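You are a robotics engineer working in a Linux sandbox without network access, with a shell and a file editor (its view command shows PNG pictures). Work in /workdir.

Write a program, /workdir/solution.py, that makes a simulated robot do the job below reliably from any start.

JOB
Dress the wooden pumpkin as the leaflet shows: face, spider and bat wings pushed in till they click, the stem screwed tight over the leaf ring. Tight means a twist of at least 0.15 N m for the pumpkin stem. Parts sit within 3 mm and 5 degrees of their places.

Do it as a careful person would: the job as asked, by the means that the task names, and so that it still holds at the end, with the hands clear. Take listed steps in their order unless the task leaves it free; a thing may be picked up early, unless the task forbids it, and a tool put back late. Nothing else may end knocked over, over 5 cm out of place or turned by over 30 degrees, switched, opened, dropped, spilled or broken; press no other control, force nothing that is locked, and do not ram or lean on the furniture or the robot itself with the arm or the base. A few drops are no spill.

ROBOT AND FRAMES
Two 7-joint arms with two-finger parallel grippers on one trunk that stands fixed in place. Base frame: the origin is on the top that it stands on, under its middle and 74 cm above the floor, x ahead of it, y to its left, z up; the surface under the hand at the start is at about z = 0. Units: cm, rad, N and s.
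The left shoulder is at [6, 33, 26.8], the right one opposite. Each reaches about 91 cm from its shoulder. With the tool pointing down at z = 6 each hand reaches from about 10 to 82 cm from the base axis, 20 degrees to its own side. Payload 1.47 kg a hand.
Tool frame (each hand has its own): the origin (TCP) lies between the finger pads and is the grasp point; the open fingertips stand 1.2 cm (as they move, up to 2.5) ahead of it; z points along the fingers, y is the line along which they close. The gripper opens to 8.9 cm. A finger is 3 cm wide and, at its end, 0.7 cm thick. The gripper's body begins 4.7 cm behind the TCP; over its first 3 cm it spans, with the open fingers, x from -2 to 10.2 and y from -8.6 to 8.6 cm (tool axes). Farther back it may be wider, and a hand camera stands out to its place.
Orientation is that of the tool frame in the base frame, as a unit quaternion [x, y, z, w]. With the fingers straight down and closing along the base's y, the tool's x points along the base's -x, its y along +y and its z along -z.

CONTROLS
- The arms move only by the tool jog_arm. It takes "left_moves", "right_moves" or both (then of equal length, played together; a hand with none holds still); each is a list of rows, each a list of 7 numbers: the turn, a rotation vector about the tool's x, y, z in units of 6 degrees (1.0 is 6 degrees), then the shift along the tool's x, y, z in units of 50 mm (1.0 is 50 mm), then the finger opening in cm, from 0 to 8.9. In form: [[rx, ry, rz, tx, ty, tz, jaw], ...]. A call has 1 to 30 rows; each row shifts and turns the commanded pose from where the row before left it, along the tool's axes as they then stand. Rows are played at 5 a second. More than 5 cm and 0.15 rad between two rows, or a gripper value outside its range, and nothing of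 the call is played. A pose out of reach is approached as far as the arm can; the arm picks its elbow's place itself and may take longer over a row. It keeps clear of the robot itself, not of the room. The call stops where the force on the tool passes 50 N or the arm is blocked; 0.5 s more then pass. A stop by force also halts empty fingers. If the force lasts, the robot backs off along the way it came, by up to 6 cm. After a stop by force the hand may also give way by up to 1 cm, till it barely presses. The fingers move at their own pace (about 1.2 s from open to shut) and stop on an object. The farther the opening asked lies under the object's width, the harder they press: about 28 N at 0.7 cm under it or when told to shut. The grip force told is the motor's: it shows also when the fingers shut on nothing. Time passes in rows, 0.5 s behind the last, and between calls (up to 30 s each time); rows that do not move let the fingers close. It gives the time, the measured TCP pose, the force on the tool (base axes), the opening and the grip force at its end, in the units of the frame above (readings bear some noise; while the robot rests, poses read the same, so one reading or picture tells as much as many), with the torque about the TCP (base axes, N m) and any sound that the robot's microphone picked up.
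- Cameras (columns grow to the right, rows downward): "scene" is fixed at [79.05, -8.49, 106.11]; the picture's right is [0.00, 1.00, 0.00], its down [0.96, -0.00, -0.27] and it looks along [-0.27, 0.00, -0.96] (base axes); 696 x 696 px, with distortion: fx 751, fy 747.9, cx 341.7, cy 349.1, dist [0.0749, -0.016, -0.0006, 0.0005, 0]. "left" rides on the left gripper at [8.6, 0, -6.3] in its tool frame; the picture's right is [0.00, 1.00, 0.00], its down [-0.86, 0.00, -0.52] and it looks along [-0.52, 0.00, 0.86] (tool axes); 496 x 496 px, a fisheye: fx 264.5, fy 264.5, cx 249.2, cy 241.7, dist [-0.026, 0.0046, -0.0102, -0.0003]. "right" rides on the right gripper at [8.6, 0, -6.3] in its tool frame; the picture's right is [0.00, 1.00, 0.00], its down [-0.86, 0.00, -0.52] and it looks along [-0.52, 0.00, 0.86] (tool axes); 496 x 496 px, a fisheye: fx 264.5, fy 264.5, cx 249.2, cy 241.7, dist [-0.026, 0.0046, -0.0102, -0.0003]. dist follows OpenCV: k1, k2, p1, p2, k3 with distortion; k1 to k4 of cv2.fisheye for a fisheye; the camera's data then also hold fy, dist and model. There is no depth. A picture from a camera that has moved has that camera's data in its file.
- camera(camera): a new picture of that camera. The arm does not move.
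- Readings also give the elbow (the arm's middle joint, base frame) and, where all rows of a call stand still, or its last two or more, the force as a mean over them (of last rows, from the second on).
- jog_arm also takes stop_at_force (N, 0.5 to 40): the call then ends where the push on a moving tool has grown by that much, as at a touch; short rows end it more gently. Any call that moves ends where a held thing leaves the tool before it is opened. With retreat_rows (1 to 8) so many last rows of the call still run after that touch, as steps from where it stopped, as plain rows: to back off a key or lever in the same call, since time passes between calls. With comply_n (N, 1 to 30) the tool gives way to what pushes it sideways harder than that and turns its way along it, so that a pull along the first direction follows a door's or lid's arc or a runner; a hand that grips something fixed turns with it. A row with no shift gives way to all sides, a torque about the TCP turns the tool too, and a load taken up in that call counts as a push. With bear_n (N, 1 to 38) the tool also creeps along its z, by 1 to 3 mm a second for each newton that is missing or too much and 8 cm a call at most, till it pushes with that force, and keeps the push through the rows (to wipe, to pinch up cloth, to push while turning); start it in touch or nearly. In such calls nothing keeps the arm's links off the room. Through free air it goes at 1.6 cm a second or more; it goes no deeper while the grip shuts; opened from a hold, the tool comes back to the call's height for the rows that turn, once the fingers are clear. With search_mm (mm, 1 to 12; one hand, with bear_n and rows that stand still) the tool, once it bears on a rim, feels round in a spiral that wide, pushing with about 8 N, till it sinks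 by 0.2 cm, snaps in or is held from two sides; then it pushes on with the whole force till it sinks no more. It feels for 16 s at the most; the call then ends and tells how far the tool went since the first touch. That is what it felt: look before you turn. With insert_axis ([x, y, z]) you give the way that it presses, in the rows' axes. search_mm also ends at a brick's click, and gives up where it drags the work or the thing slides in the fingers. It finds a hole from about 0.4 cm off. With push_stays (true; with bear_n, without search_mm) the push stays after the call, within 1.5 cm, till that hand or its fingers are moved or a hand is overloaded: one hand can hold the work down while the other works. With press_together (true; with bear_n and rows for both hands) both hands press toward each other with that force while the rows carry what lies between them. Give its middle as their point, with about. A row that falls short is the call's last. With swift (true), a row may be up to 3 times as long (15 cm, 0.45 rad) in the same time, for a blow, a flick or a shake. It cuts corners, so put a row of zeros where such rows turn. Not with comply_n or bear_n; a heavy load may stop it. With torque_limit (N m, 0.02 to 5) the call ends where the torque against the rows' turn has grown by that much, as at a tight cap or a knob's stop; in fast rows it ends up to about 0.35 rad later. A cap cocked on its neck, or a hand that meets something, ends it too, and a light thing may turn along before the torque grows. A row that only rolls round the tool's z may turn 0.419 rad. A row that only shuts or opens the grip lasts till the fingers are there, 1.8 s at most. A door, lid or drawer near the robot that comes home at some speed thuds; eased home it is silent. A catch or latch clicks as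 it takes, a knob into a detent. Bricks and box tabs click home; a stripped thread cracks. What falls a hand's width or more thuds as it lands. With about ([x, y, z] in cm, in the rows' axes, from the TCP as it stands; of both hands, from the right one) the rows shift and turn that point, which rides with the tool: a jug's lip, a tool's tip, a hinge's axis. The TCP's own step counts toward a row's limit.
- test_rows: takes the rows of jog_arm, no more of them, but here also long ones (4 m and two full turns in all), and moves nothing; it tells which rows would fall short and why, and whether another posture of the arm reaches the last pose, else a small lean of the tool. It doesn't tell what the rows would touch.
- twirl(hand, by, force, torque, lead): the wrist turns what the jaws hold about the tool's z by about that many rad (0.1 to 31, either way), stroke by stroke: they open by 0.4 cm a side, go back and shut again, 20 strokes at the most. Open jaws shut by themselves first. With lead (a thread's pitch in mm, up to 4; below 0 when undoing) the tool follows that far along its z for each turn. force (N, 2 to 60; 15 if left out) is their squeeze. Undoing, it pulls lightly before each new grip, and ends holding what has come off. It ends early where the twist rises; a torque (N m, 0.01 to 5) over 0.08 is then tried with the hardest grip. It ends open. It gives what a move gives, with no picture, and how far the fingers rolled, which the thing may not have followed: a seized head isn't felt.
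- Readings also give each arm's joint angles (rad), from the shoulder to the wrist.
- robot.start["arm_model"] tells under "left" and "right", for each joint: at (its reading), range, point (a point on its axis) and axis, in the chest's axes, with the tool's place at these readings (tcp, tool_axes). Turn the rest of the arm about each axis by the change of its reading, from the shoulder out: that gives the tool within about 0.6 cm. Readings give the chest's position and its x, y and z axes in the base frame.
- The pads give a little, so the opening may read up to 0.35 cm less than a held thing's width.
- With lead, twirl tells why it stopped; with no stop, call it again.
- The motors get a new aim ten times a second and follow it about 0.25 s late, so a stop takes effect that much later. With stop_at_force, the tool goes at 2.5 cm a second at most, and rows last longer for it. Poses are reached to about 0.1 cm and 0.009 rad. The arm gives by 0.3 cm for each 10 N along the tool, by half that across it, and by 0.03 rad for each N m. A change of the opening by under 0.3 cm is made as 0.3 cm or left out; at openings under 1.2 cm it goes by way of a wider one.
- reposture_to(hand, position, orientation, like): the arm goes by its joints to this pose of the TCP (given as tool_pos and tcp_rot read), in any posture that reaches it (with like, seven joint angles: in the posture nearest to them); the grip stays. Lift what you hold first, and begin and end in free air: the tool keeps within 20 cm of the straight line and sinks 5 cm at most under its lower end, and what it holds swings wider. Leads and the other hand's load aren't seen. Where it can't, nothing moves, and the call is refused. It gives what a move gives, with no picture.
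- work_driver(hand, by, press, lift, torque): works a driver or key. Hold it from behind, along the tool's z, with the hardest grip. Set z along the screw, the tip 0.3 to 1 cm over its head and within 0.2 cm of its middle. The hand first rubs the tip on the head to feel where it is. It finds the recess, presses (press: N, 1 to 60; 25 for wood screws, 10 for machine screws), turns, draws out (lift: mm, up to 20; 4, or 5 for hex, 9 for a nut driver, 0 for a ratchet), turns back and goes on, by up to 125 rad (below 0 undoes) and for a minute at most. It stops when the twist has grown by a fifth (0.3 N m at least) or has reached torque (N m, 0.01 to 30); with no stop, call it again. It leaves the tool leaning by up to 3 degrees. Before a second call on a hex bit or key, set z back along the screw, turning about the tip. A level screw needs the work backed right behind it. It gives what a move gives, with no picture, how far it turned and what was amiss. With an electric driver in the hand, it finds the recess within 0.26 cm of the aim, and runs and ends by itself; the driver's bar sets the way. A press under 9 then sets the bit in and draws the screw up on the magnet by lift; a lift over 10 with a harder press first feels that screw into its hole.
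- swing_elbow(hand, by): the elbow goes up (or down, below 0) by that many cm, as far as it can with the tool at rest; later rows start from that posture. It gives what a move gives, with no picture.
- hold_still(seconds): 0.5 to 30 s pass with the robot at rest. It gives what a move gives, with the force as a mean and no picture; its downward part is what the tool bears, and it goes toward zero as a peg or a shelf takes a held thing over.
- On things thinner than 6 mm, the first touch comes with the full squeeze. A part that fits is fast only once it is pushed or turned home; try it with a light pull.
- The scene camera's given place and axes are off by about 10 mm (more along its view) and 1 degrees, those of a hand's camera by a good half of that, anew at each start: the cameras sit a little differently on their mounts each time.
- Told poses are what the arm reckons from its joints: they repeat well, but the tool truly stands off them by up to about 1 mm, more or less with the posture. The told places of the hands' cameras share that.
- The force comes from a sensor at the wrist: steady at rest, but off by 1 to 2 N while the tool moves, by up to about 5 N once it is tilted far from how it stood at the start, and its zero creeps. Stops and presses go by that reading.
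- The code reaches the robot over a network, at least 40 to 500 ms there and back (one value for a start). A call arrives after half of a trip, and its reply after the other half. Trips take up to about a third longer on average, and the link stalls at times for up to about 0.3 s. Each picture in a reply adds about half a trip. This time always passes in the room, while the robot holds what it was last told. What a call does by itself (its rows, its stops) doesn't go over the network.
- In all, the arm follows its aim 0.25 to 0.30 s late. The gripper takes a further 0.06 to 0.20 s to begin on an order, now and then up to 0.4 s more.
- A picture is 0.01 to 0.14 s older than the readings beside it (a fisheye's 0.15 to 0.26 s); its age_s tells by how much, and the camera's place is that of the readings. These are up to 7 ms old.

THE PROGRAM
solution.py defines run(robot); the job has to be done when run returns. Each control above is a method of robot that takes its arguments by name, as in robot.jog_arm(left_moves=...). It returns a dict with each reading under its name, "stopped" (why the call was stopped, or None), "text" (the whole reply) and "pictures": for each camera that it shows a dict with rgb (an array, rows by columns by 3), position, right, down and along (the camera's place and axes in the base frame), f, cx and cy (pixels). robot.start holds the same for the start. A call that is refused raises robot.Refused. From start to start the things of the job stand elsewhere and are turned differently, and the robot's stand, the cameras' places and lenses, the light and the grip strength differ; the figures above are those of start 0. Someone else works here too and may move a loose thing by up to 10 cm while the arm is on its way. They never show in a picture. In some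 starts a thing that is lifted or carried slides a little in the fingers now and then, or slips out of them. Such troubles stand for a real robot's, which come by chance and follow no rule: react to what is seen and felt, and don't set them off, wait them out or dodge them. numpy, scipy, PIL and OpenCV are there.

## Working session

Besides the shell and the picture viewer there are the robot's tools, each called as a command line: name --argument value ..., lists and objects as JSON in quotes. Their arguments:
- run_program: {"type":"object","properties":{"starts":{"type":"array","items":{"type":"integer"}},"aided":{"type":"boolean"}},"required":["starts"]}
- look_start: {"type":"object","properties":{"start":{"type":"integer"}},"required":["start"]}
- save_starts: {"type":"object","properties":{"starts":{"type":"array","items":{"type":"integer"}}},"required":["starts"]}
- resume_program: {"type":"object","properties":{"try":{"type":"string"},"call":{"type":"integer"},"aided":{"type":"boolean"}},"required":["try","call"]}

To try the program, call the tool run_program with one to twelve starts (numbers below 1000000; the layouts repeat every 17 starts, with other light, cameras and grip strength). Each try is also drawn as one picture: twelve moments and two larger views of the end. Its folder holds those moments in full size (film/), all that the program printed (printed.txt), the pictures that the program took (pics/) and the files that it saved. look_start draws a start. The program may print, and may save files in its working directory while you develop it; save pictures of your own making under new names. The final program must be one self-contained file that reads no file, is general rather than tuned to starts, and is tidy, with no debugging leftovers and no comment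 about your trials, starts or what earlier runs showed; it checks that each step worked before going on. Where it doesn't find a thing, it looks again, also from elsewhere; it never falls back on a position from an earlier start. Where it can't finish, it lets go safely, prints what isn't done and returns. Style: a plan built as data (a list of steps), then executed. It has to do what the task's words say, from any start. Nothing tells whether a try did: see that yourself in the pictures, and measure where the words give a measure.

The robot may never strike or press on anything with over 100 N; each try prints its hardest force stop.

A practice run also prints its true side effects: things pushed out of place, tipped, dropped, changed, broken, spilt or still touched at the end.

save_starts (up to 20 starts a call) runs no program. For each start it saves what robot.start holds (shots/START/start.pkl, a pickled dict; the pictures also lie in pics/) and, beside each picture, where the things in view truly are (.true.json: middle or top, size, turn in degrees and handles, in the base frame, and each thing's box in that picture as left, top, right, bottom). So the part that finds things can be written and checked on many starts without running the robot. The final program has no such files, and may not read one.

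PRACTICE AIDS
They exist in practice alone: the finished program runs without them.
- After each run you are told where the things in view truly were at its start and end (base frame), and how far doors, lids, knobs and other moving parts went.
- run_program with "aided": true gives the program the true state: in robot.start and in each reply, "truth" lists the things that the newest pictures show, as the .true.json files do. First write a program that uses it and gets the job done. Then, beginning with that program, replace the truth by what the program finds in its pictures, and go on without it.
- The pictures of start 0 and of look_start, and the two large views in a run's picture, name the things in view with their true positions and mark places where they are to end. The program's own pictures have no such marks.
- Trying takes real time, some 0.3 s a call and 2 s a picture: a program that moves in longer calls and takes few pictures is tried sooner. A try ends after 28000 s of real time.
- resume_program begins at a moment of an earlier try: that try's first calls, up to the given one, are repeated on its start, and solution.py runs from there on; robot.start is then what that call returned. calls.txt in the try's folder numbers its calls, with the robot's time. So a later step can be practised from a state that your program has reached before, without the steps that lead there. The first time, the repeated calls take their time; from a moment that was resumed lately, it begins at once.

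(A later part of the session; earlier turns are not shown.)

View /workdir/v/m0.png

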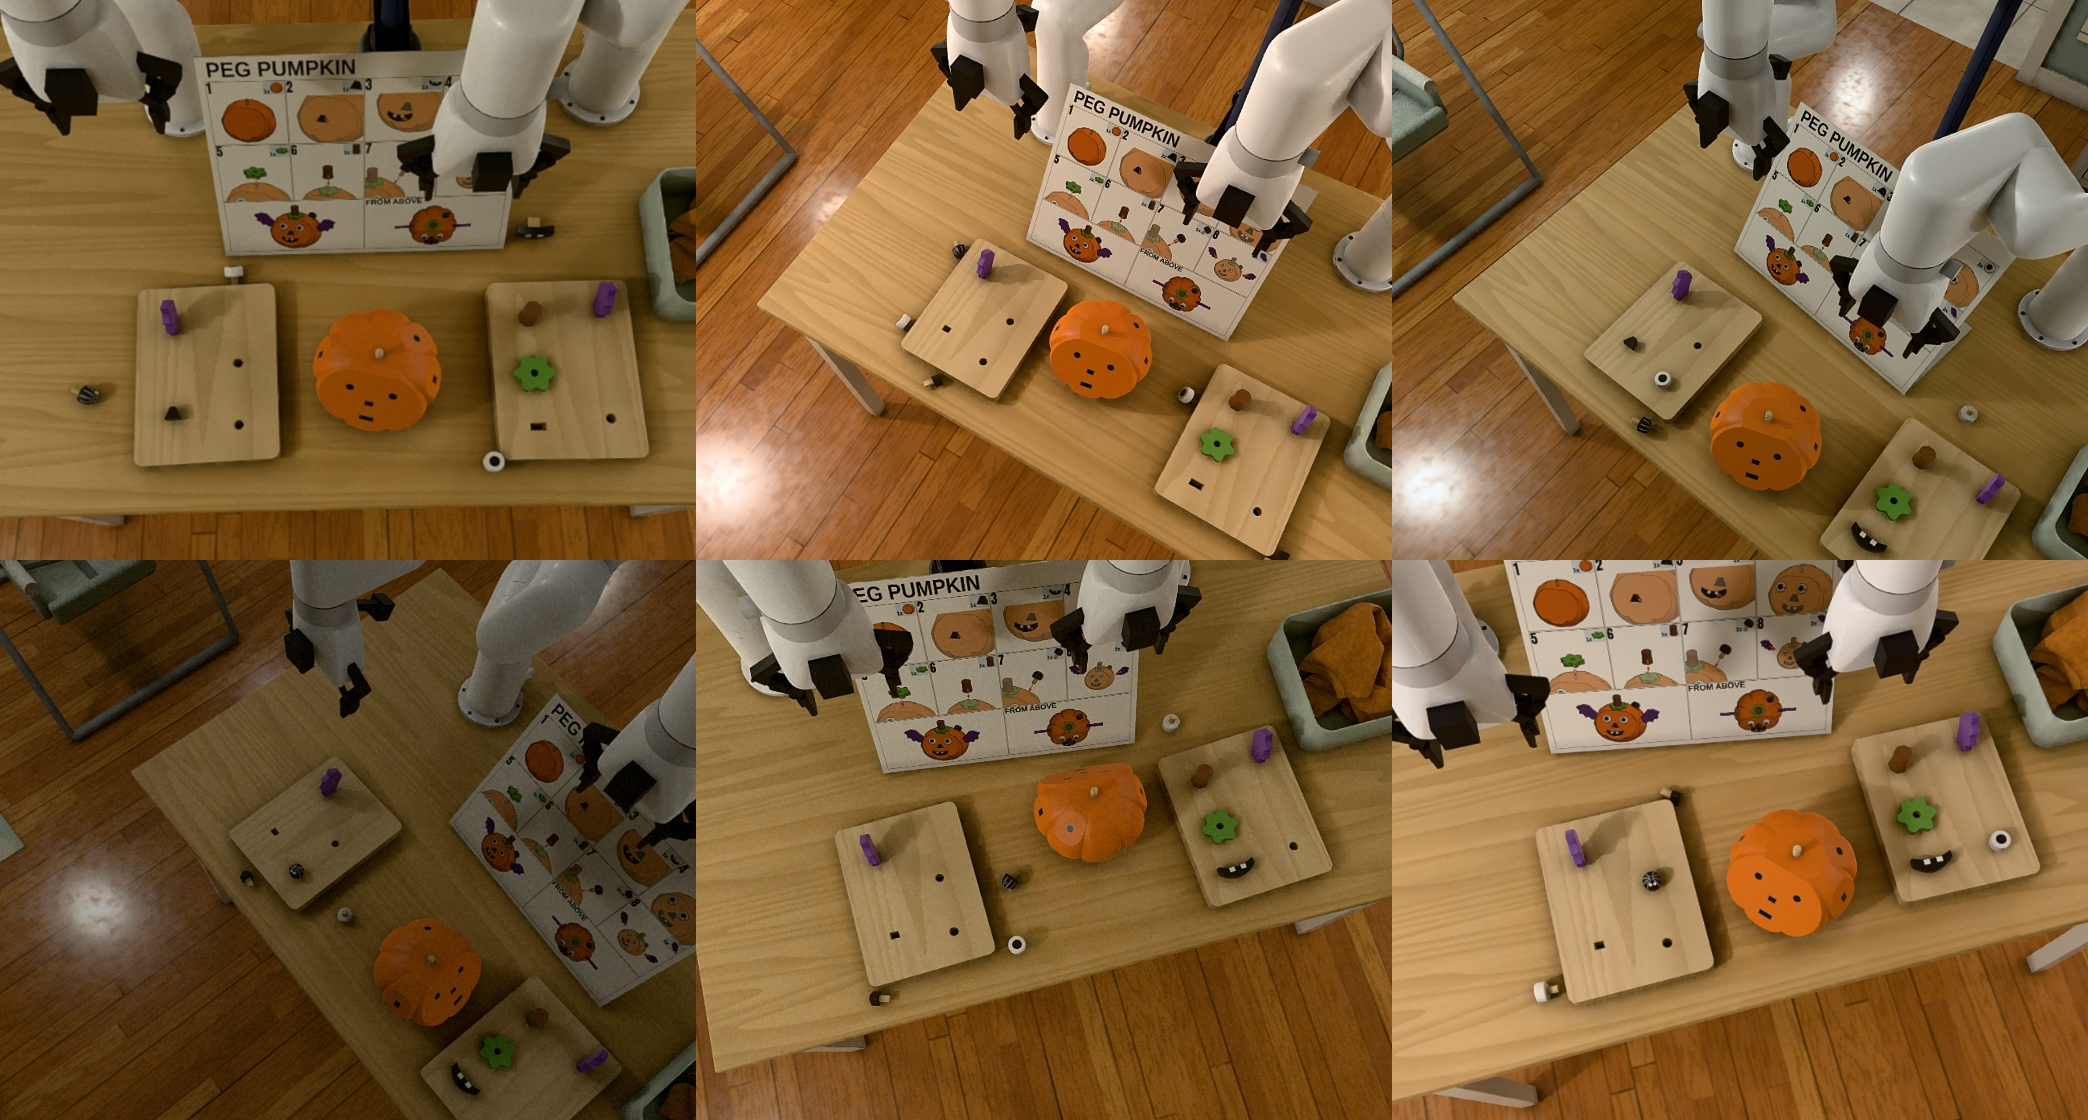

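View /workdir/v/m1.png

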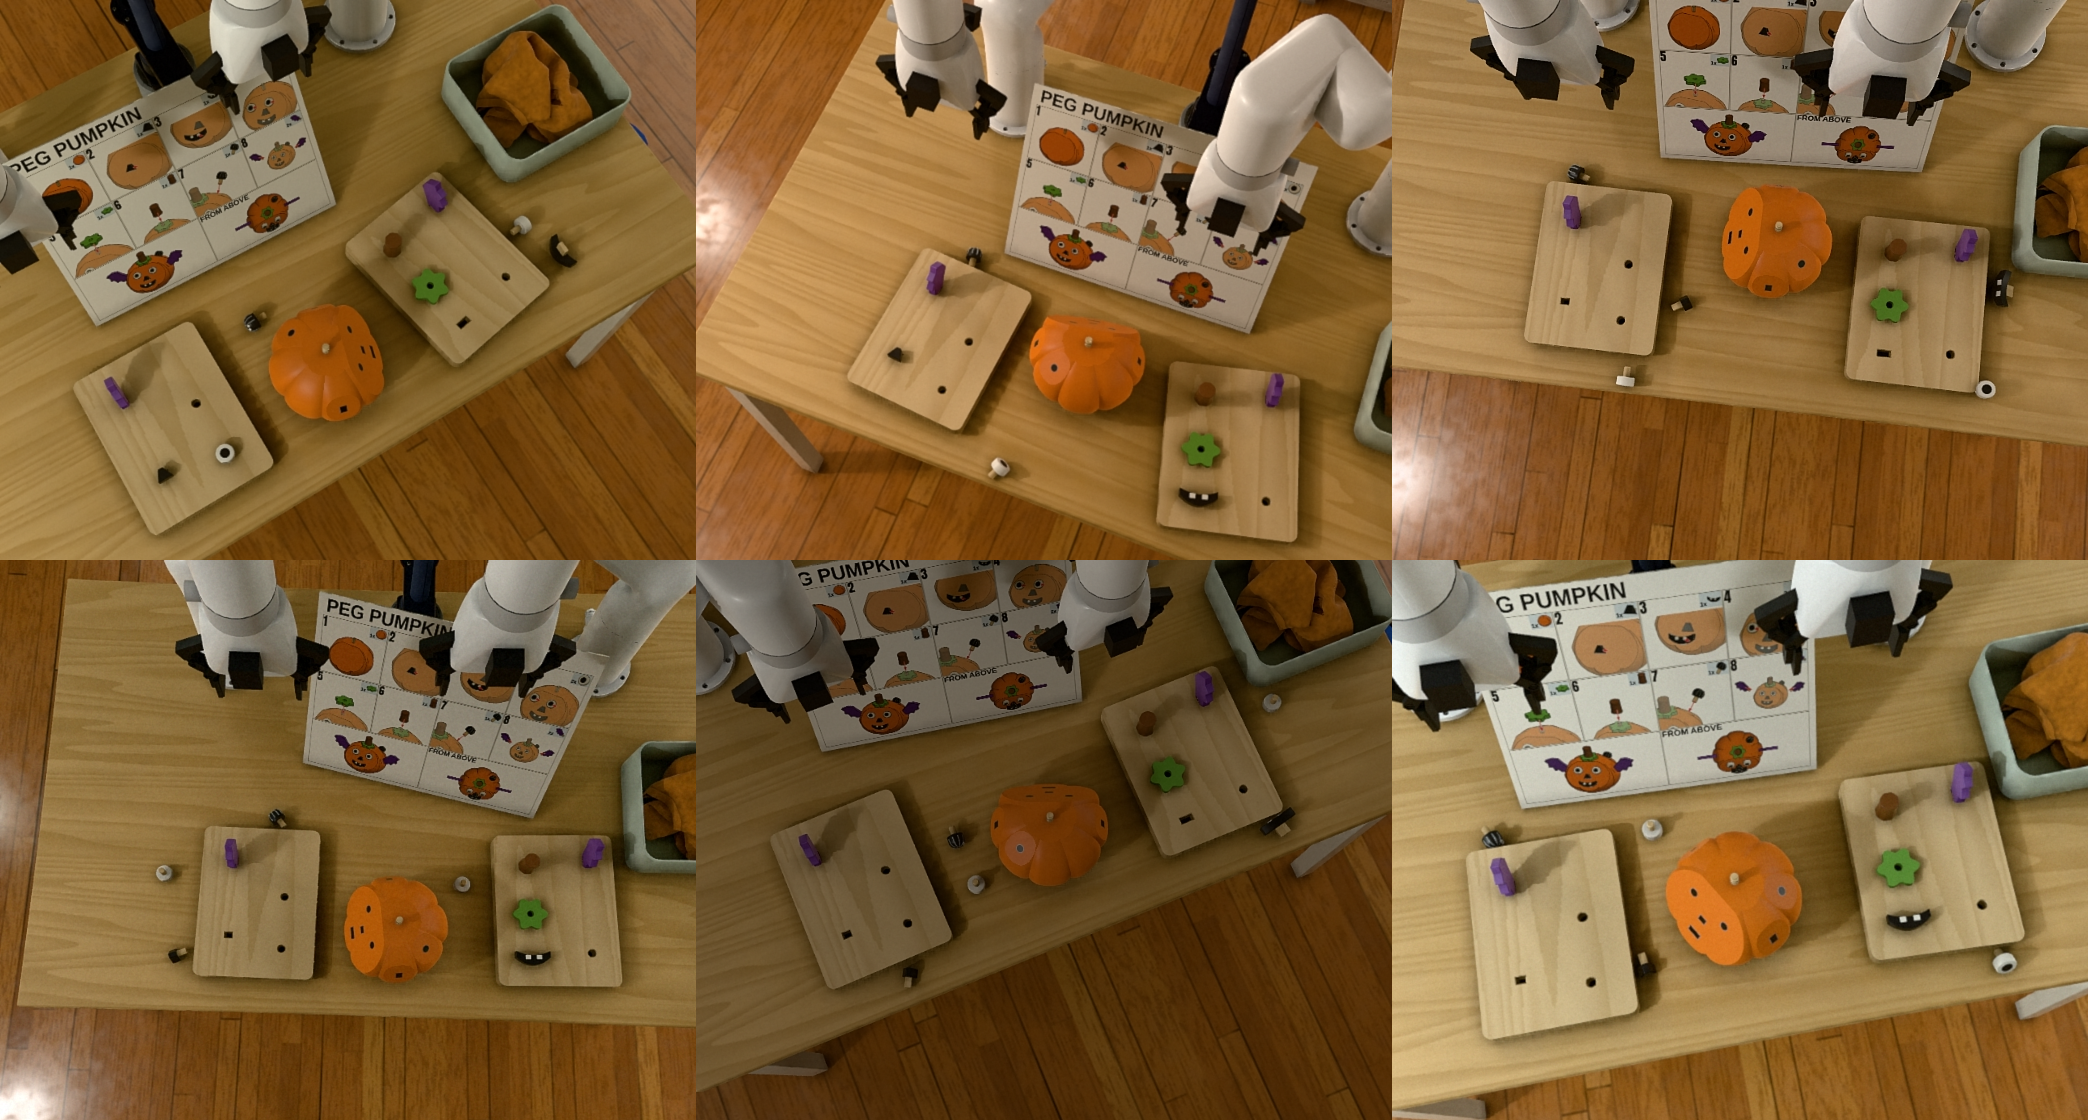

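View /workdir/v/m2.png

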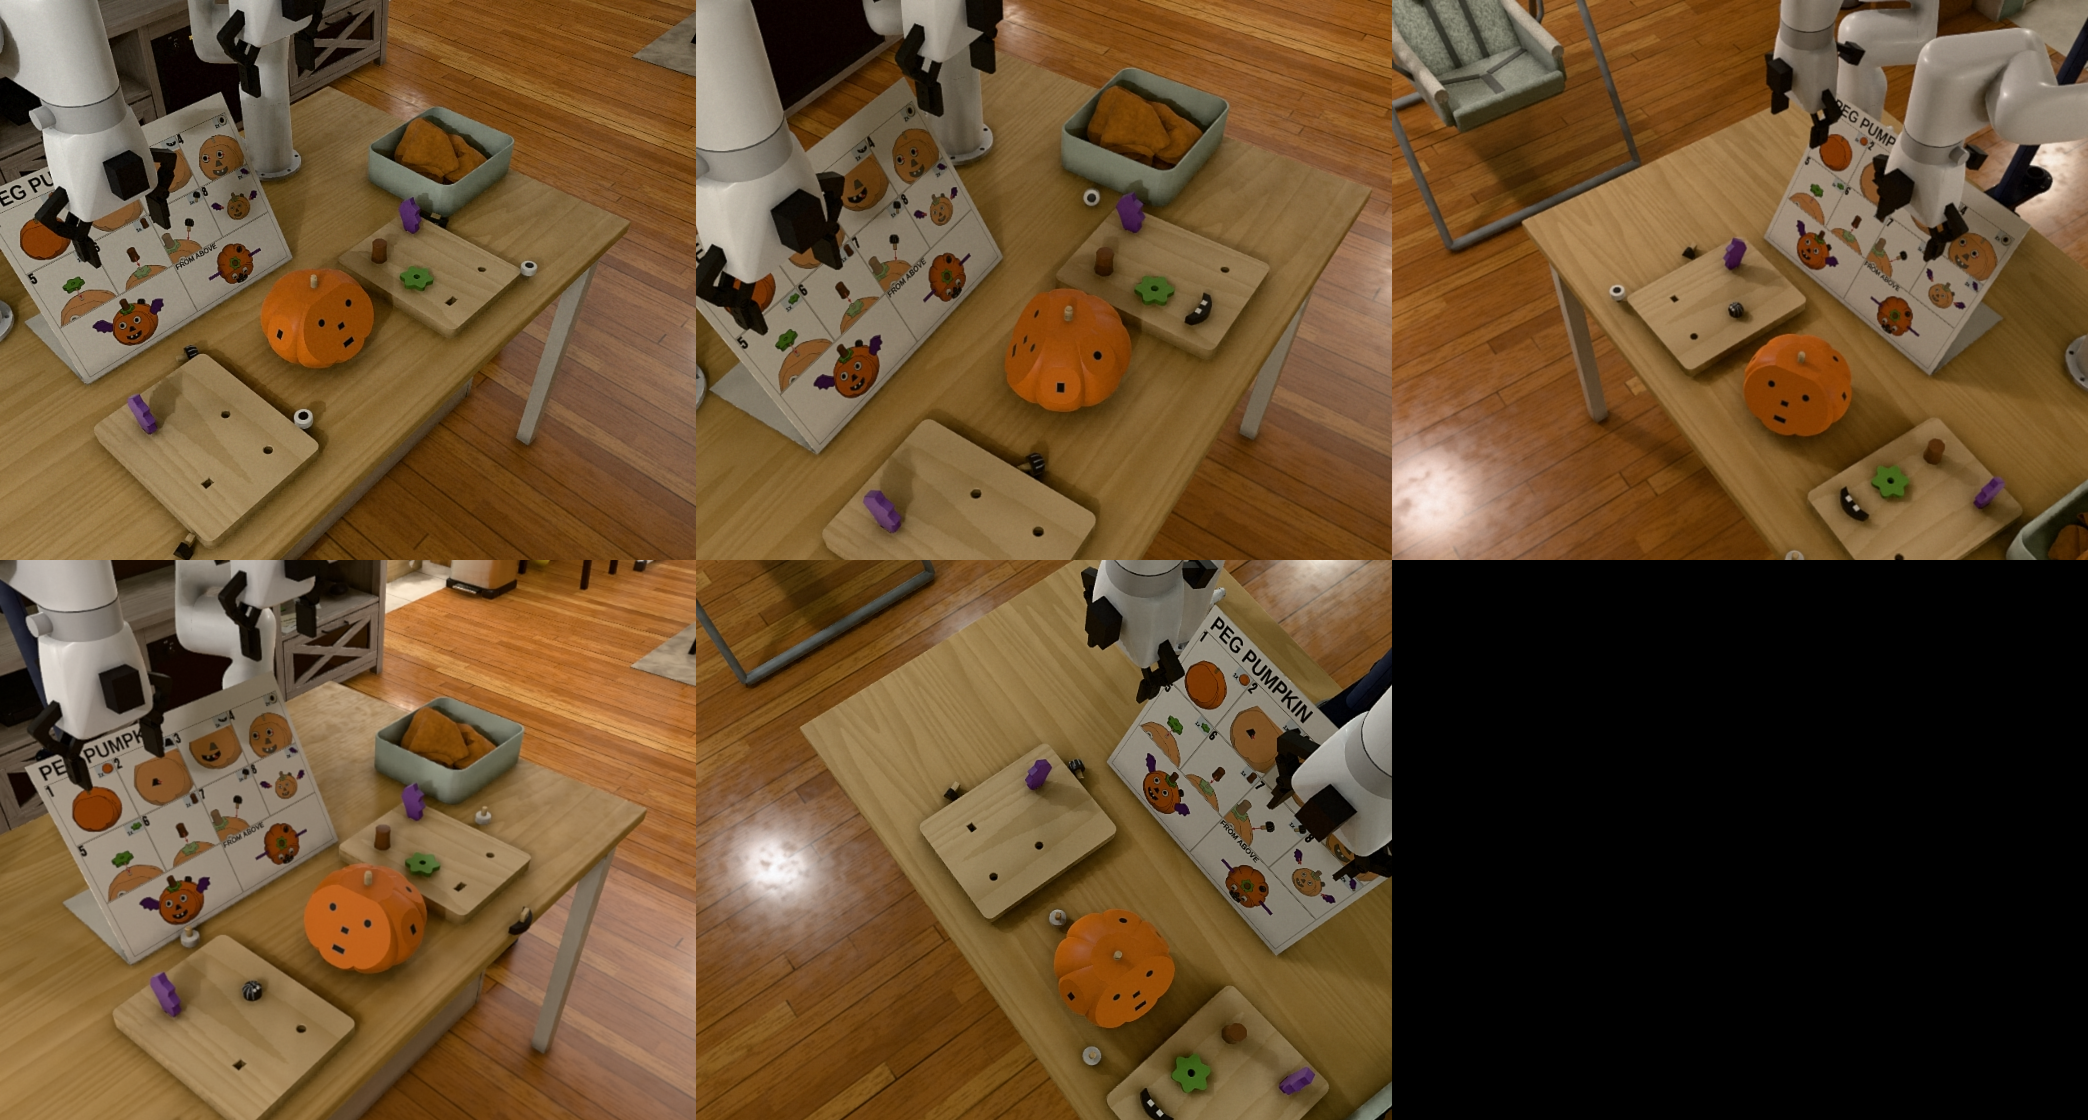

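```bash
cd /workdir && python3 -c "
from PIL import Image
a=Image.open('shots/11/pics/000_scene.png').crop((80,0,440,260)).resize((1440,1040),Image.LANCZOS); a.save('v/a.png')
"
python3 -c "
import pickle
for s in range(17):
    d=pickle.load(open(f'/workdir/shots/{s}/start.pkl','rb'))
    p=d['pictures']['scene']; l=d['pictures']['left']; r=d['pictures']['right']
    print(s,p['position'],p['along'],p['f'],p['rgb'].shape,l['f'],l['rgb'].shape,l['model'],r['f'],d['left_tool_pos'],d['right_tool_pos'],d['chest position'], d['arm_model']['left']['point'][0], d['left_joint angles'], d['right_joint angles'])
"
```

```text
0 [ 79.05  -8.49 106.11] [-0.267   0.0012 -0.9637] 751.0 (696, 696, 3) 264.5 (496, 496, 3) fisheye 264.5 [38.6, 6.35, 31.61] [34.33, -31.02, 39.02] [0.01, 0.01, 26.8] [6.0, 33.0, 0.0] [0.808, -0.199, -0.11, 1.998, -0.023, 1.34, -2.438] [1.257, -0.918, -0.613, 2.086, -0.494, 1.838, -2.433]
1 [ 90.52  11.9  107.84] [-0.3277 -0.1927 -0.9249] 649.4 (696, 696, 3) 264.5 (496, 496, 3) fisheye 264.5 [38.14, 8.81, 35.85] [37.61, -27.01, 36.15] [0.0, -0.0, 26.8] [6.0, 33.0, 0.0] [0.654, -0.253, -0.007, 1.93, -0.002, 1.464, -2.496] [1.286, -0.782, -0.688, 2.11, -0.466, 1.674, -2.433]
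2 [87.26 23.9  98.51] [-0.3548 -0.2864 -0.89  ] 624.6 (696, 696, 3) 264.5 (496, 496, 3) fisheye 264.5 [44.16, 13.89, 29.09] [35.25, -17.15, 32.5] [0.01, 0.0, 26.79] [6.0, 33.0, 0.0] [1.319, -0.253, -0.768, 2.046, -0.183, 1.285, -2.522] [1.059, -0.56, -0.422, 2.224, -0.222, 1.44, -2.416]
3 [ 80.9   13.24 109.37] [-0.204  -0.2491 -0.9467] 631.8 (696, 696, 3) 264.5 (496, 496, 3) fisheye 264.5 [31.77, 4.59, 40.0] [43.09, -36.75, 31.21] [0.01, -0.02, 26.78] [6.0, 33.0, 0.0] [0.714, -0.291, 0.098, 1.845, 0.028, 1.588, -2.335] [-1.115, -0.562, 0.785, 2.14, 0.391, 1.431, 2.672]
4 [ 80.9   -5.87 108.46] [-0.1736  0.0473 -0.9837] 682.4 (696, 696, 3) 264.5 (496, 496, 3) fisheye 264.5 [36.16, 14.99, 31.07] [35.16, -17.31, 34.09] [0.01, 0.01, 26.82] [6.0, 33.0, 0.0] [1.072, -0.487, -0.426, 2.22, -0.195, 1.374, -2.41] [1.084, -0.564, -0.431, 2.178, -0.227, 1.487, -2.409]
5 [ 88.19  -9.59 103.29] [-0.2832  0.075  -0.9561] 763.6 (696, 696, 3) 264.5 (496, 496, 3) fisheye 264.5 [43.25, 16.35, 29.01] [42.43, -25.22, 32.43] [0.02, 0.0, 26.81] [6.0, 33.0, 0.0] [0.693, -0.246, -0.244, 2.11, -0.061, 1.271, -2.669] [1.553, -0.787, -0.922, 2.082, -0.599, 1.597, -2.358]
6 [ 88.95 -21.5  136.59] [-0.2349  0.1448 -0.9612] 919.3 (696, 696, 3) 264.5 (496, 496, 3) fisheye 264.5 [31.82, 3.74, 39.99] [35.04, -30.18, 35.41] [0.0, -0.02, 26.79] [6.0, 33.0, 0.0] [0.695, -0.271, 0.126, 1.824, 0.033, 1.587, -2.327] [1.281, -0.948, -0.663, 2.189, -0.532, 1.758, -2.398]
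7 [ 99.47   9.01 138.35] [-0.3424 -0.1372 -0.9295] 929.9 (696, 696, 3) 264.5 (496, 496, 3) fisheye 264.5 [38.3, 8.23, 36.3] [34.95, -30.37, 36.44] [0.02, 0.01, 26.8] [6.0, 33.0, 0.0] [0.737, -0.239, -0.072, 1.904, -0.016, 1.471, -2.473] [1.292, -0.948, -0.653, 2.159, -0.531, 1.785, -2.395]
8 [ 76.11  -1.69 111.16] [-0.1031 -0.0127 -0.9946] 698.7 (696, 696, 3) 264.5 (496, 496, 3) fisheye 264.5 [38.4, 7.62, 36.79] [38.03, -26.34, 32.09] [-0.0, -0.01, 26.8] [6.0, 33.0, 0.0] [0.813, -0.222, -0.129, 1.871, -0.026, 1.489, -2.452] [1.265, -0.78, -0.723, 2.225, -0.485, 1.557, -2.428]
9 [ 75.06 -11.35 110.34] [-0.2034 -0.0062 -0.9791] 656.0 (696, 696, 3) 264.5 (496, 496, 3) fisheye 264.5 [31.62, 4.93, 37.87] [32.21, -22.33, 37.02] [-0.0, -0.01, 26.79] [6.0, 33.0, 0.0] [0.661, -0.321, 0.136, 1.93, 0.042, 1.529, -2.354] [1.079, -0.742, -0.424, 2.187, -0.281, 1.648, -2.407]
10 [ 89.65  -7.09 142.15] [-0.1813  0.0756 -0.9805] 929.9 (696, 696, 3) 264.5 (496, 496, 3) fisheye 264.5 [41.81, 19.88, 31.58] [36.28, -14.77, 34.58] [0.0, -0.01, 26.81] [6.0, 33.0, 0.0] [0.668, -0.346, -0.267, 2.122, -0.093, 1.354, -2.704] [1.031, -0.461, -0.377, 2.108, -0.164, 1.468, -2.433]
11 [ 78.38  -1.07 106.41] [-0.2708  0.0478 -0.9615] 817.7 (696, 696, 3) 264.5 (496, 496, 3) fisheye 264.5 [35.64, 16.43, 38.65] [34.68, -18.3, 37.84] [-0.01, 0.0, 26.79] [6.0, 33.0, 0.0] [1.056, -0.494, -0.389, 2.009, -0.182, 1.595, -2.435] [1.1, -0.578, -0.426, 2.077, -0.23, 1.602, -2.412]
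12 [103.29 -49.13  81.23] [-0.4706  0.4851 -0.7371] 684.8 (696, 696, 3) 264.5 (496, 496, 3) fisheye 264.5 [38.13, 8.85, 39.2] [41.81, -19.87, 31.12] [-0.01, -0.0, 26.8] [6.0, 33.0, 0.0] [0.822, -0.237, -0.15, 1.817, -0.035, 1.562, -2.464] [1.412, -0.55, -0.829, 2.119, -0.401, 1.426, -2.419]
13 [ 84.02 -59.4   89.41] [-0.3348  0.5316 -0.778 ] 823.5 (696, 696, 3) 264.5 (496, 496, 3) fisheye 264.5 [31.84, 3.64, 37.5] [36.67, -28.33, 35.27] [0.02, -0.0, 26.8] [6.0, 33.0, 0.0] [0.77, -0.283, 0.066, 1.909, 0.017, 1.515, -2.309] [1.264, -0.846, -0.675, 2.166, -0.494, 1.682, -2.429]
14 [104.69  62.72 118.87] [-0.3408 -0.4741 -0.8118] 845.5 (696, 696, 3) 264.5 (496, 496, 3) fisheye 264.5 [37.53, 11.24, 34.11] [35.84, -15.67, 33.97] [0.02, -0.01, 26.8] [6.0, 33.0, 0.0] [0.681, -0.323, -0.063, 2.044, -0.021, 1.422, -2.52] [1.031, -0.497, -0.384, 2.15, -0.18, 1.459, -2.433]
15 [104.41 -48.32  76.44] [-0.5002  0.5368 -0.6794] 721.1 (696, 696, 3) 264.5 (496, 496, 3) fisheye 264.5 [36.91, 13.02, 39.91] [36.97, -13.01, 33.36] [0.02, -0.01, 26.79] [6.0, 33.0, 0.0] [1.101, -0.38, -0.401, 1.89, -0.145, 1.604, -2.421] [0.986, -0.4, -0.333, 2.107, -0.127, 1.417, -2.443]
16 [ 73.86  19.1  102.73] [-0.157  -0.2201 -0.9628] 667.3 (696, 696, 3) 264.5 (496, 496, 3) fisheye 264.5 [36.41, 14.42, 39.45] [35.62, -16.34, 32.14] [-0.0, -0.01, 26.79] [6.0, 33.0, 0.0] [1.052, -0.422, -0.374, 1.941, -0.15, 1.597, -2.438] [1.058, -0.529, -0.417, 2.218, -0.209, 1.419, -2.417]
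```

View /workdir/v/a.png

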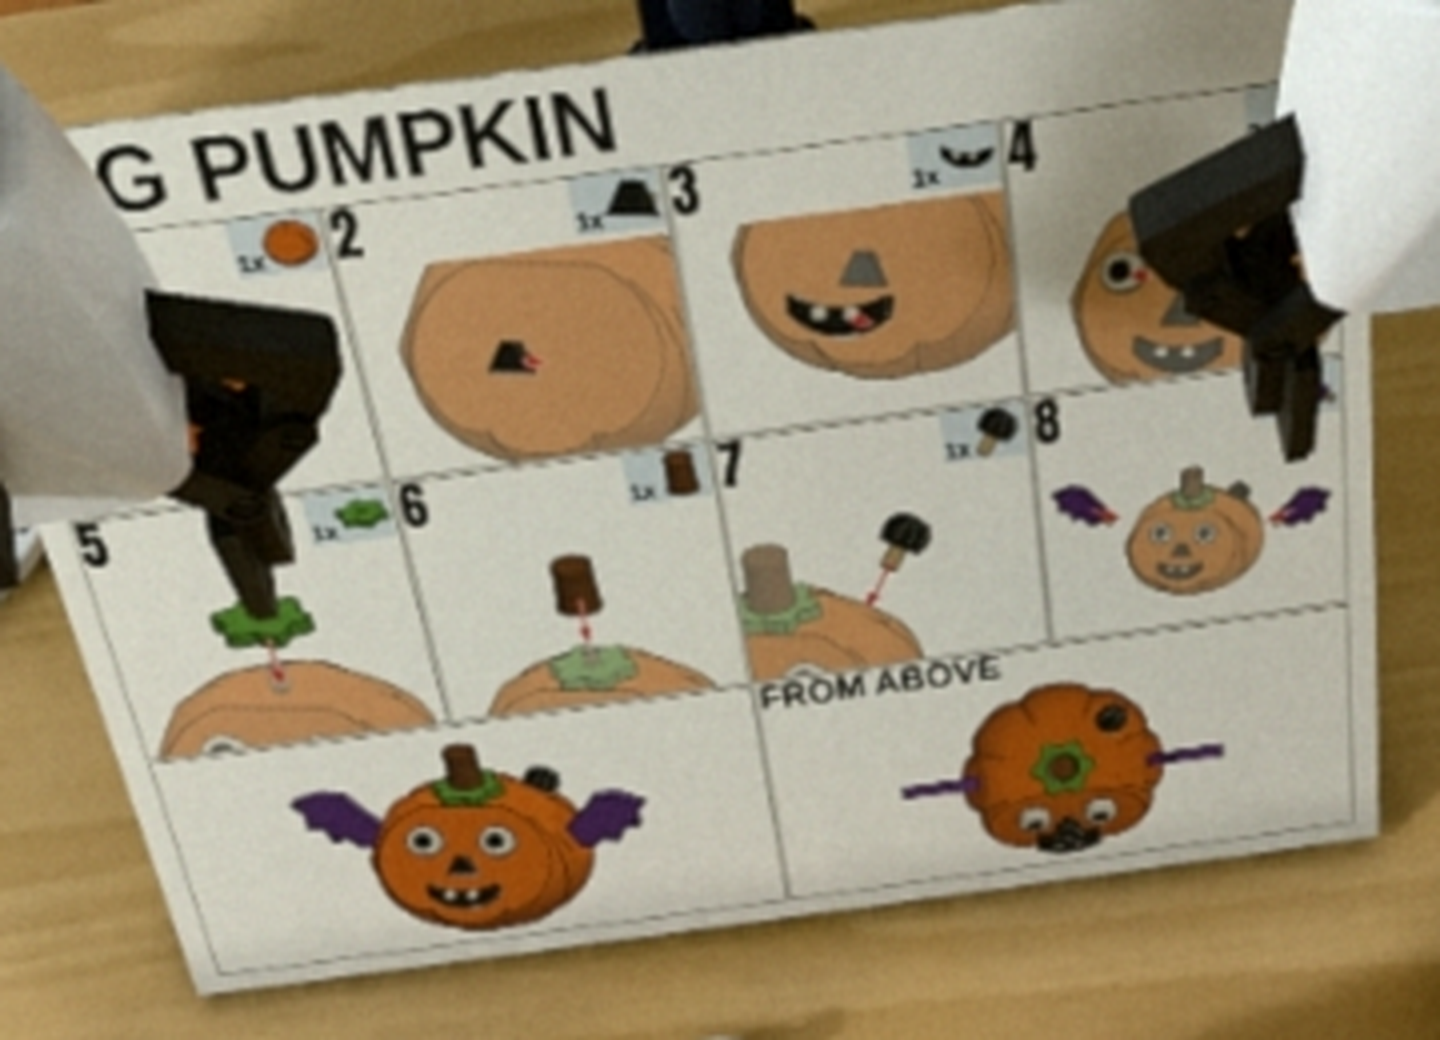

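```bash
mkdir -p /workdir/dev && cd /workdir/dev && cat > base0.py <<'EOF'
import numpy as np, time, pickle, os
from scipy.spatial.transform import Rotation as Rot
def unit(v):
    v=np.asarray(v,float); return v/np.linalg.norm(v)
def pose(R,p):
    T=np.eye(4); T[:3,:3]=R; T[:3,3]=p; return T
def frame(z,x):
    z=unit(z); x=np.asarray(x,float); x=unit(x-z*(x@z)); return np.c_[x,np.cross(z,x),z]
CAM=pose(np.c_[[0,1,0],[-0.855,0,-0.5187],[-0.5187,0,0.855]],[8.6,0,-6.3])
def look(at,frm,up):
    """tool pose so the camera at frm looks at 'at' with picture-up along 'up'"""
    z=unit(np.array(at,float)-frm); d=-np.array(up,float); d=unit(d-z*(d@z))
    T=pose(np.c_[np.cross(d,z),d,z],frm)@np.linalg.inv(CAM)
    T[:3,:3]=Rot.from_matrix(T[:3,:3]).as_matrix()
    return T
class B:
    def __init__(s,robot):
        s.r=robot; s.last=robot.start; s.jaw={h:min(8.9,robot.start[h+'_grip_width']) if robot.start[h+'_grasp_force']<5 else 0 for h in('left','right')}; s.log=[]
    def T(s,h):
        return pose(Rot.from_quat(s.last[h+'_tcp_rot']).as_matrix(),s.last[h+'_tool_pos'])
    def call(s,name,**k):
        t=time.time()
        r=getattr(s.r,name)(**k)
        if 'left_tool_pos' in r: s.last=r
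        s.log.append((name,k,r,time.time()-t))
        return r
    def rows(s,A,Bp,jaw,step=3.0,ang=0.13):
        D=np.linalg.inv(A)@Bp; rv=Rot.from_matrix(D[:3,:3]).as_rotvec()
        n=int(max(1,np.ceil(np.linalg.norm(D[:3,3])/step),np.ceil(np.linalg.norm(rv)/ang)))
        out=[]
        for i in range(n):
            Ri=Rot.from_rotvec(rv*i/n).as_matrix()
            out.append([float(v) for v in (*(rv/n/np.radians(6)),*(Ri.T@D[:3,3]/n/5),jaw)])
        return out
    def move(s,h,T,jaw=None,step=3.0,**k):
        if jaw is not None: s.jaw[h]=jaw
        rows=s.rows(s.T(h),T,s.jaw[h],step)
        for i in range(0,len(rows),30):
            r=s.call('jog_arm',**{h+'_moves':rows[i:i+30]},**k)
            if r['stopped']: print('STOP',r['stopped']); break
        E=np.linalg.inv(T)@s.T(h)
        print(h,'err',E[:3,3].round(2),np.degrees(Rot.from_matrix(E[:3,:3]).as_rotvec()).round(2),r[h+'_joint angles'],r[h+'_contact_force'],r[h+'_grip_width'])
        return r
    def grip(s,h,w):
        s.jaw[h]=w
        r=s.call('jog_arm',**{h+'_moves':[[0,0,0,0,0,0,w]]})
        print('grip',h,w,r[h+'_grip_width'],r[h+'_grasp_force'],r[h+'_contact_force'])
        return r
    def pic(s,c):
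        return s.call('camera',camera=c)
    def save(s):
        pickle.dump(s.log,open('log.pkl','wb'))
EOF
cat > e1.py <<'EOF'
def run(robot):
    b=B(robot)
    print(os.getcwd(), os.cpu_count(), os.path.exists('/workdir/dev'))
    try:
        D=frame([0,0,-1],[-1,0,0])
        r=b.move('left',pose(D,[40,33,35]))
        print(r['text'], r.keys(), r['pictures'].keys())
        r=b.pic('scene'); print(r['text'], r.keys())
        P=np.array([57.4,7.3,9])
        b.move('right',pose(D,[45,-10,35]))
        for frm,up in [([57.4,7.3,32],[-1,0,0]),([47,7.3,30],[-1,0,0]),([47,-3,28],[-1,-1,0]),([57,-8,27],[0,-1,0]),([68,-4,27],[1,-1,0]),([72,10,27],[1,-.3,0])]:
            b.move('right',look(P,np.array(frm,float),up))
            r=b.pic('right')
        print(r['text'])
    finally:
        b.save()
EOF
cat base0.py e1.py > ../solution.py
```

```text
(no output)
```

run_program --starts '[2]' --aided true

```text
start 2: the program ran to its end; ended at 16 s after 15 calls; force stops 0; side effects: none; picture: runs/002_start2/film.png
truly, at the start (base frame, cm): wooden pumpkin middle [57.4, 7.3, 7.1], turned 110.0 degrees; pumpkin leaf ring middle [53.0, 28.5, 2.7], turned 90.0 degrees; pumpkin nose middle [58.0, -21.5, 2.1], turned 90.0 degrees; pumpkin mouth middle [60.5, 28.5, 2.1], turned 90.0 degrees; pumpkin eye middle [60.0, -12.5, 2.1], turned 90.0 degrees; pumpkin eye middle [32.0, 30.4, 1.5], turned 26.0 degrees; pumpkin stem middle [44.5, 28.5, 4.0], turned 90.0 degrees; toy spider middle [67.7, -10.4, 1.3], turned 103.0 degrees; bat wing middle [44.6, -21.5, 4.9], turned 90.0 degrees; bat wing middle [43.1, 38.5, 4.9], turned 90.0 degrees; pumpkin leaflet middle [23.3, 0.7, 13.3], turned 83.0 degrees; right pumpkin parts board middle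 [52.0, 33.0, 1.1], turned 90.0 degrees; left pumpkin parts board middle [52.0, -17.0, 1.1], turned 90.0 degrees
truly, at the end (base frame, cm): wooden pumpkin middle [57.4, 7.3, 7.1], turned 110.0 degrees; pumpkin leaf ring middle [53.0, 28.5, 2.7], turned 90.0 degrees; pumpkin nose middle [58.0, -21.5, 2.1], turned 90.0 degrees; pumpkin mouth middle [60.5, 28.5, 2.1], turned 90.0 degrees; pumpkin eye middle [60.0, -12.5, 2.1], turned 90.0 degrees; pumpkin eye middle [32.0, 30.4, 1.5], turned 26.0 degrees; pumpkin stem middle [44.5, 28.5, 4.0], turned 90.0 degrees; toy spider middle [67.7, -10.4, 1.3], turned 103.0 degrees; bat wing middle [44.6, -21.5, 4.9], turned 90.0 degrees; bat wing middle [43.1, 38.5, 4.9], turned 90.0 degrees; left pumpkin parts board middle [52.0, -17.0, 1.1], turned 90.0 degrees; pumpkin leaflet middle [23.3, 0.7, 13.3], turned 83.0 degrees; right pumpkin parts board middle [52.0, 33.0, 1.1], turned 90.0 degrees; orange t-shirt middle [33.3, 59.2, 3.3], its own corners (two of the hem, then the upper outer ends) [[38.8, 62.3, 0.6], [37.7, 55.7, 0.6], [35.2, 50.8, 0.8], [30.5, 61.6, 0.5]], the middle of its top edge [33.3, 53.0, 3.1], 21% lying open; small laundry bin middle [34.5, 58.5, 3.8], turned 90.0 degrees
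/workdir/runs/002_start2 2 True
left err [0.01 0.06 0.04] [ 0.23 -0.23  0.  ] [1.061, -0.709, -0.717, 2.112, -0.442, 1.597, -2.679] [-0.2, 0.1, -0.2] 8.88
clock: 2.0
left_tool_pos: [39.99, 33.06, 34.96]
left_tcp_rot: [0.0, 1.0, -0.002, 0.002]
left_contact_force: [-0.2, 0.1, -0.2]
left_moment: [-0.01, -0.03, 0.0]
left_grip_width: 8.88
left_grasp_force: 0.0
left_joint angles: [1.061, -0.709, -0.717, 2.112, -0.442, 1.597, -2.679]
left_elbow: [1.2, 48.69, 51.6]
right_tool_pos: [35.25, -17.15, 32.5]
right_tcp_rot: [0.0, 1.0, 0.0, 0.0]
right_contact_force: [0.0, 0.0, 0.0]
right_moment: [0.0, 0.0, 0.0]
right_grip_width: 8.88
right_grasp_force: 0.1
right_joint angles: [1.059, -0.56, -0.422, 2.224, -0.222, 1.44, -2.416]
right_elbow: [2.31, -44.1, 54.18]
left joints allow a turn about the tool's z of: [1.222, -6.283]
chest position: [0.01, 0.0, 26.79]
chest axes: [[1.0, 0.0001, 0.0], [-0.0001, 1.0, 0.0], [0.0, 0.0, 1.0]] dict_keys(['stopped', 'text', 'clock', 'left_tool_pos', 'left_tcp_rot', 'left_contact_force', 'left_moment', 'left_grip_width', 'left_grasp_force', 'left_joint angles', 'left_elbow', 'right_tool_pos', 'right_tcp_rot', 'right_contact_force', 'right_moment', 'right_grip_width', 'right_grasp_force', 'right_joint angles', 'right_elbow', "left joints allow a turn about the tool's z of", 'chest position', 'chest axes', 'truth', 'pictures']) dict_keys([])
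taken dict_keys(['stopped', 'text', 'taken', 'truth', 'pictures'])
right err [-0.06 -0.01  0.06] [0.11 0.11 0.11] [1.105, -0.096, -0.541, 1.784, -0.051, 1.443, -2.567] [0.2, -0.1, 0.1] 8.88
right err [ 7.63 -6.36 -0.77] [ -0.19 -11.32  -0.17] [0.59, 1.009, -0.342, 0.384, 0.469, 2.073, -2.62] [0.6, 0.3, 0.6] 8.88
right err [ 0.07 -0.04 -0.04] [0.34 0.03 0.01] [0.883, 0.705, -0.372, 1.056, 0.281, 1.496, -2.588] [0.0, 0.0, 0.0] 8.88
right err [-0.13  0.1  -0.  ] [-0.27 -0.36  0.17] [0.038, 0.456, 0.757, 1.604, -0.339, 1.098, -3.061] [0.0, 0.3, 0.1] 8.88
right err [-0.9   1.6  -0.06] [ 2.29  1.74 21.9 ] [-0.213, 1.546, 2.054, 1.484, -1.607, 1.92, -3.063] [-0.1, 0.1, 0.0] 8.88
right err [-3.72  4.48  0.45] [ 8.92  2.81 66.32] [-0.229, 1.517, 2.019, 1.485, -1.573, 1.89, -3.065] [0.1, 0.3, 0.1] 8.88
right err [-4.43  9.65  3.16] [ 24.94 -20.25  92.49] [-0.229, 1.518, 2.021, 1.485, -1.573, 1.89, -3.065] [0.1, 0.4, 0.1] 8.88
taken
```

```bash
cd /workdir; ls runs/002_start2 runs/002_start2/pics runs/002_start2/film; cat runs/002_start2/calls.txt | cut -c1-200; python3 -c "
import pickle
L=pickle.load(open('runs/002_start2/log.pkl','rb'))
for n,k,r,t in L: print(n,round(t,2),r['stopped'])
print(L[3][2]['text'])
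print(L[4][2]['truth'][:2])
"
cat > dev/mont.py <<'EOF'
import sys
from PIL import Image
def mont(files,out,cols=3,scale=1.0,crop=None):
    ims=[Image.open(f).convert('RGB') if isinstance(f,str) else Image.fromarray(f) for f in files]
    if crop: ims=[i.crop(crop) for i in ims]
    ims=[i.resize((int(i.width*scale),int(i.height*scale)),Image.LANCZOS) for i in ims]
    w=max(i.width for i in ims); h=max(i.height for i in ims)
    cols=min(cols,len(ims))
    M=Image.new('RGB',(w*cols,h*((len(ims)+cols-1)//cols)))
    for k,i in enumerate(ims): M.paste(i,((k%cols)*w,(k//cols)*h))
    M.save(out)
if __name__=='__main__':
    mont(sys.argv[4:],sys.argv[1],int(sys.argv[2]),float(sys.argv[3]))
EOF
python3 dev/mont.py v/a.png 3 1 runs/002_start2/pics/*right.png
```

```text
runs/002_start2:
calls.txt
film
film.png
log.pkl
pics
printed.txt
solution.py

runs/002_start2/film:
00_0s.png
01_0s.png
02_2s.png
03_2s.png
04_2s.png
05_8s.png
06_8s.png
07_13s.png
08_13s.png
09_13s.png
10_16s.png
11_16s.png

runs/002_start2/pics:
000_left.json
000_left.png
000_right.json
000_right.png
000_scene.json
000_scene.png
002_scene.json
002_scene.png
005_right.json
005_right.png
008_right.json
008_right.png
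010_right.json
010_right.png
013_right.json
013_right.png
015_right.json
015_right.png
017_right.json
017_right.png
1 2.0 s jog_arm
2 2.1 s camera
3 3.9 s jog_arm
4 6.1 s jog_arm
5 6.2 s camera
6 7.7 s jog_arm
7 7.8 s camera
8 10.7 s jog_arm
9 10.8 s camera
10 12.7 s jog_arm
11 12.8 s camera
12 14.5 s jog_arm
13 14.6 s camera
14 15.5 s jog_arm
15 15.6 s camera
jog_arm 1.58 None
camera 1.05 None
jog_arm 1.24 None
jog_arm 1.76 None
camera 0.82 None
jog_arm 1.03 None
camera 1.03 None
jog_arm 1.92 None
camera 1.0 None
jog_arm 1.44 None
camera 1.15 None
jog_arm 1.18 None
camera 0.78 None
jog_arm 0.71 None
camera 0.85 None
clock: 6.1
left_tool_pos: [40.01, 33.02, 34.94]
left_tcp_rot: [0.0, 1.0, 0.0, 0.001]
left_contact_force: [-0.1, -0.2, -0.2]
left_moment: [0.03, -0.02, 0.0]
left_grip_width: 8.88
left_grasp_force: 0.0
left_joint angles: [1.063, -0.707, -0.719, 2.112, -0.442, 1.597, -2.679]
left_elbow: [1.22, 48.7, 51.69]
right_tool_pos: [55.36, 0.94, 26.77]
right_tcp_rot: [-0.001, 0.985, 0.002, -0.173]
right_contact_force: [0.6, 0.3, 0.6]
right_moment: [-0.05, 0.06, 0.01]
right_grip_width: 8.88
right_grasp_force: 0.0
right_joint angles: [0.59, 1.009, -0.342, 0.384, 0.469, 2.073, -2.62]
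right_elbow: [29.82, -19.2, 38.19]
right hand out of reach, approached as far as the arm can: row 7 (row 7: the arm is stretched; short by 1.8 cm and 0.035 rad)
right joints allow a turn about the tool's z of: [5.76, -0.524]
chest position: [0.01, 0.0, 26.79]
chest axes: [[1.0, 0.0, 0.0], [0.0, 1.0, 0.0], [0.0, 0.0, 1.0]]
[{'name': 'wooden pumpkin', 'centre': [57.4, 7.3, 7.1], 'size': [17.6, 16.6, 14.2], 'yaw': 110.0, 'tilt': 0, 'foot_top_z': [0.0, 14.2]}, {'name': 'pumpkin leaf ring', 'centre': [53.0, 28.5, 2.7], 'size': [5.5, 5.5, 0.9], 'yaw': 90.0, 'tilt': 0, 'foot_top_z': [2.2, 3.1]}]
```

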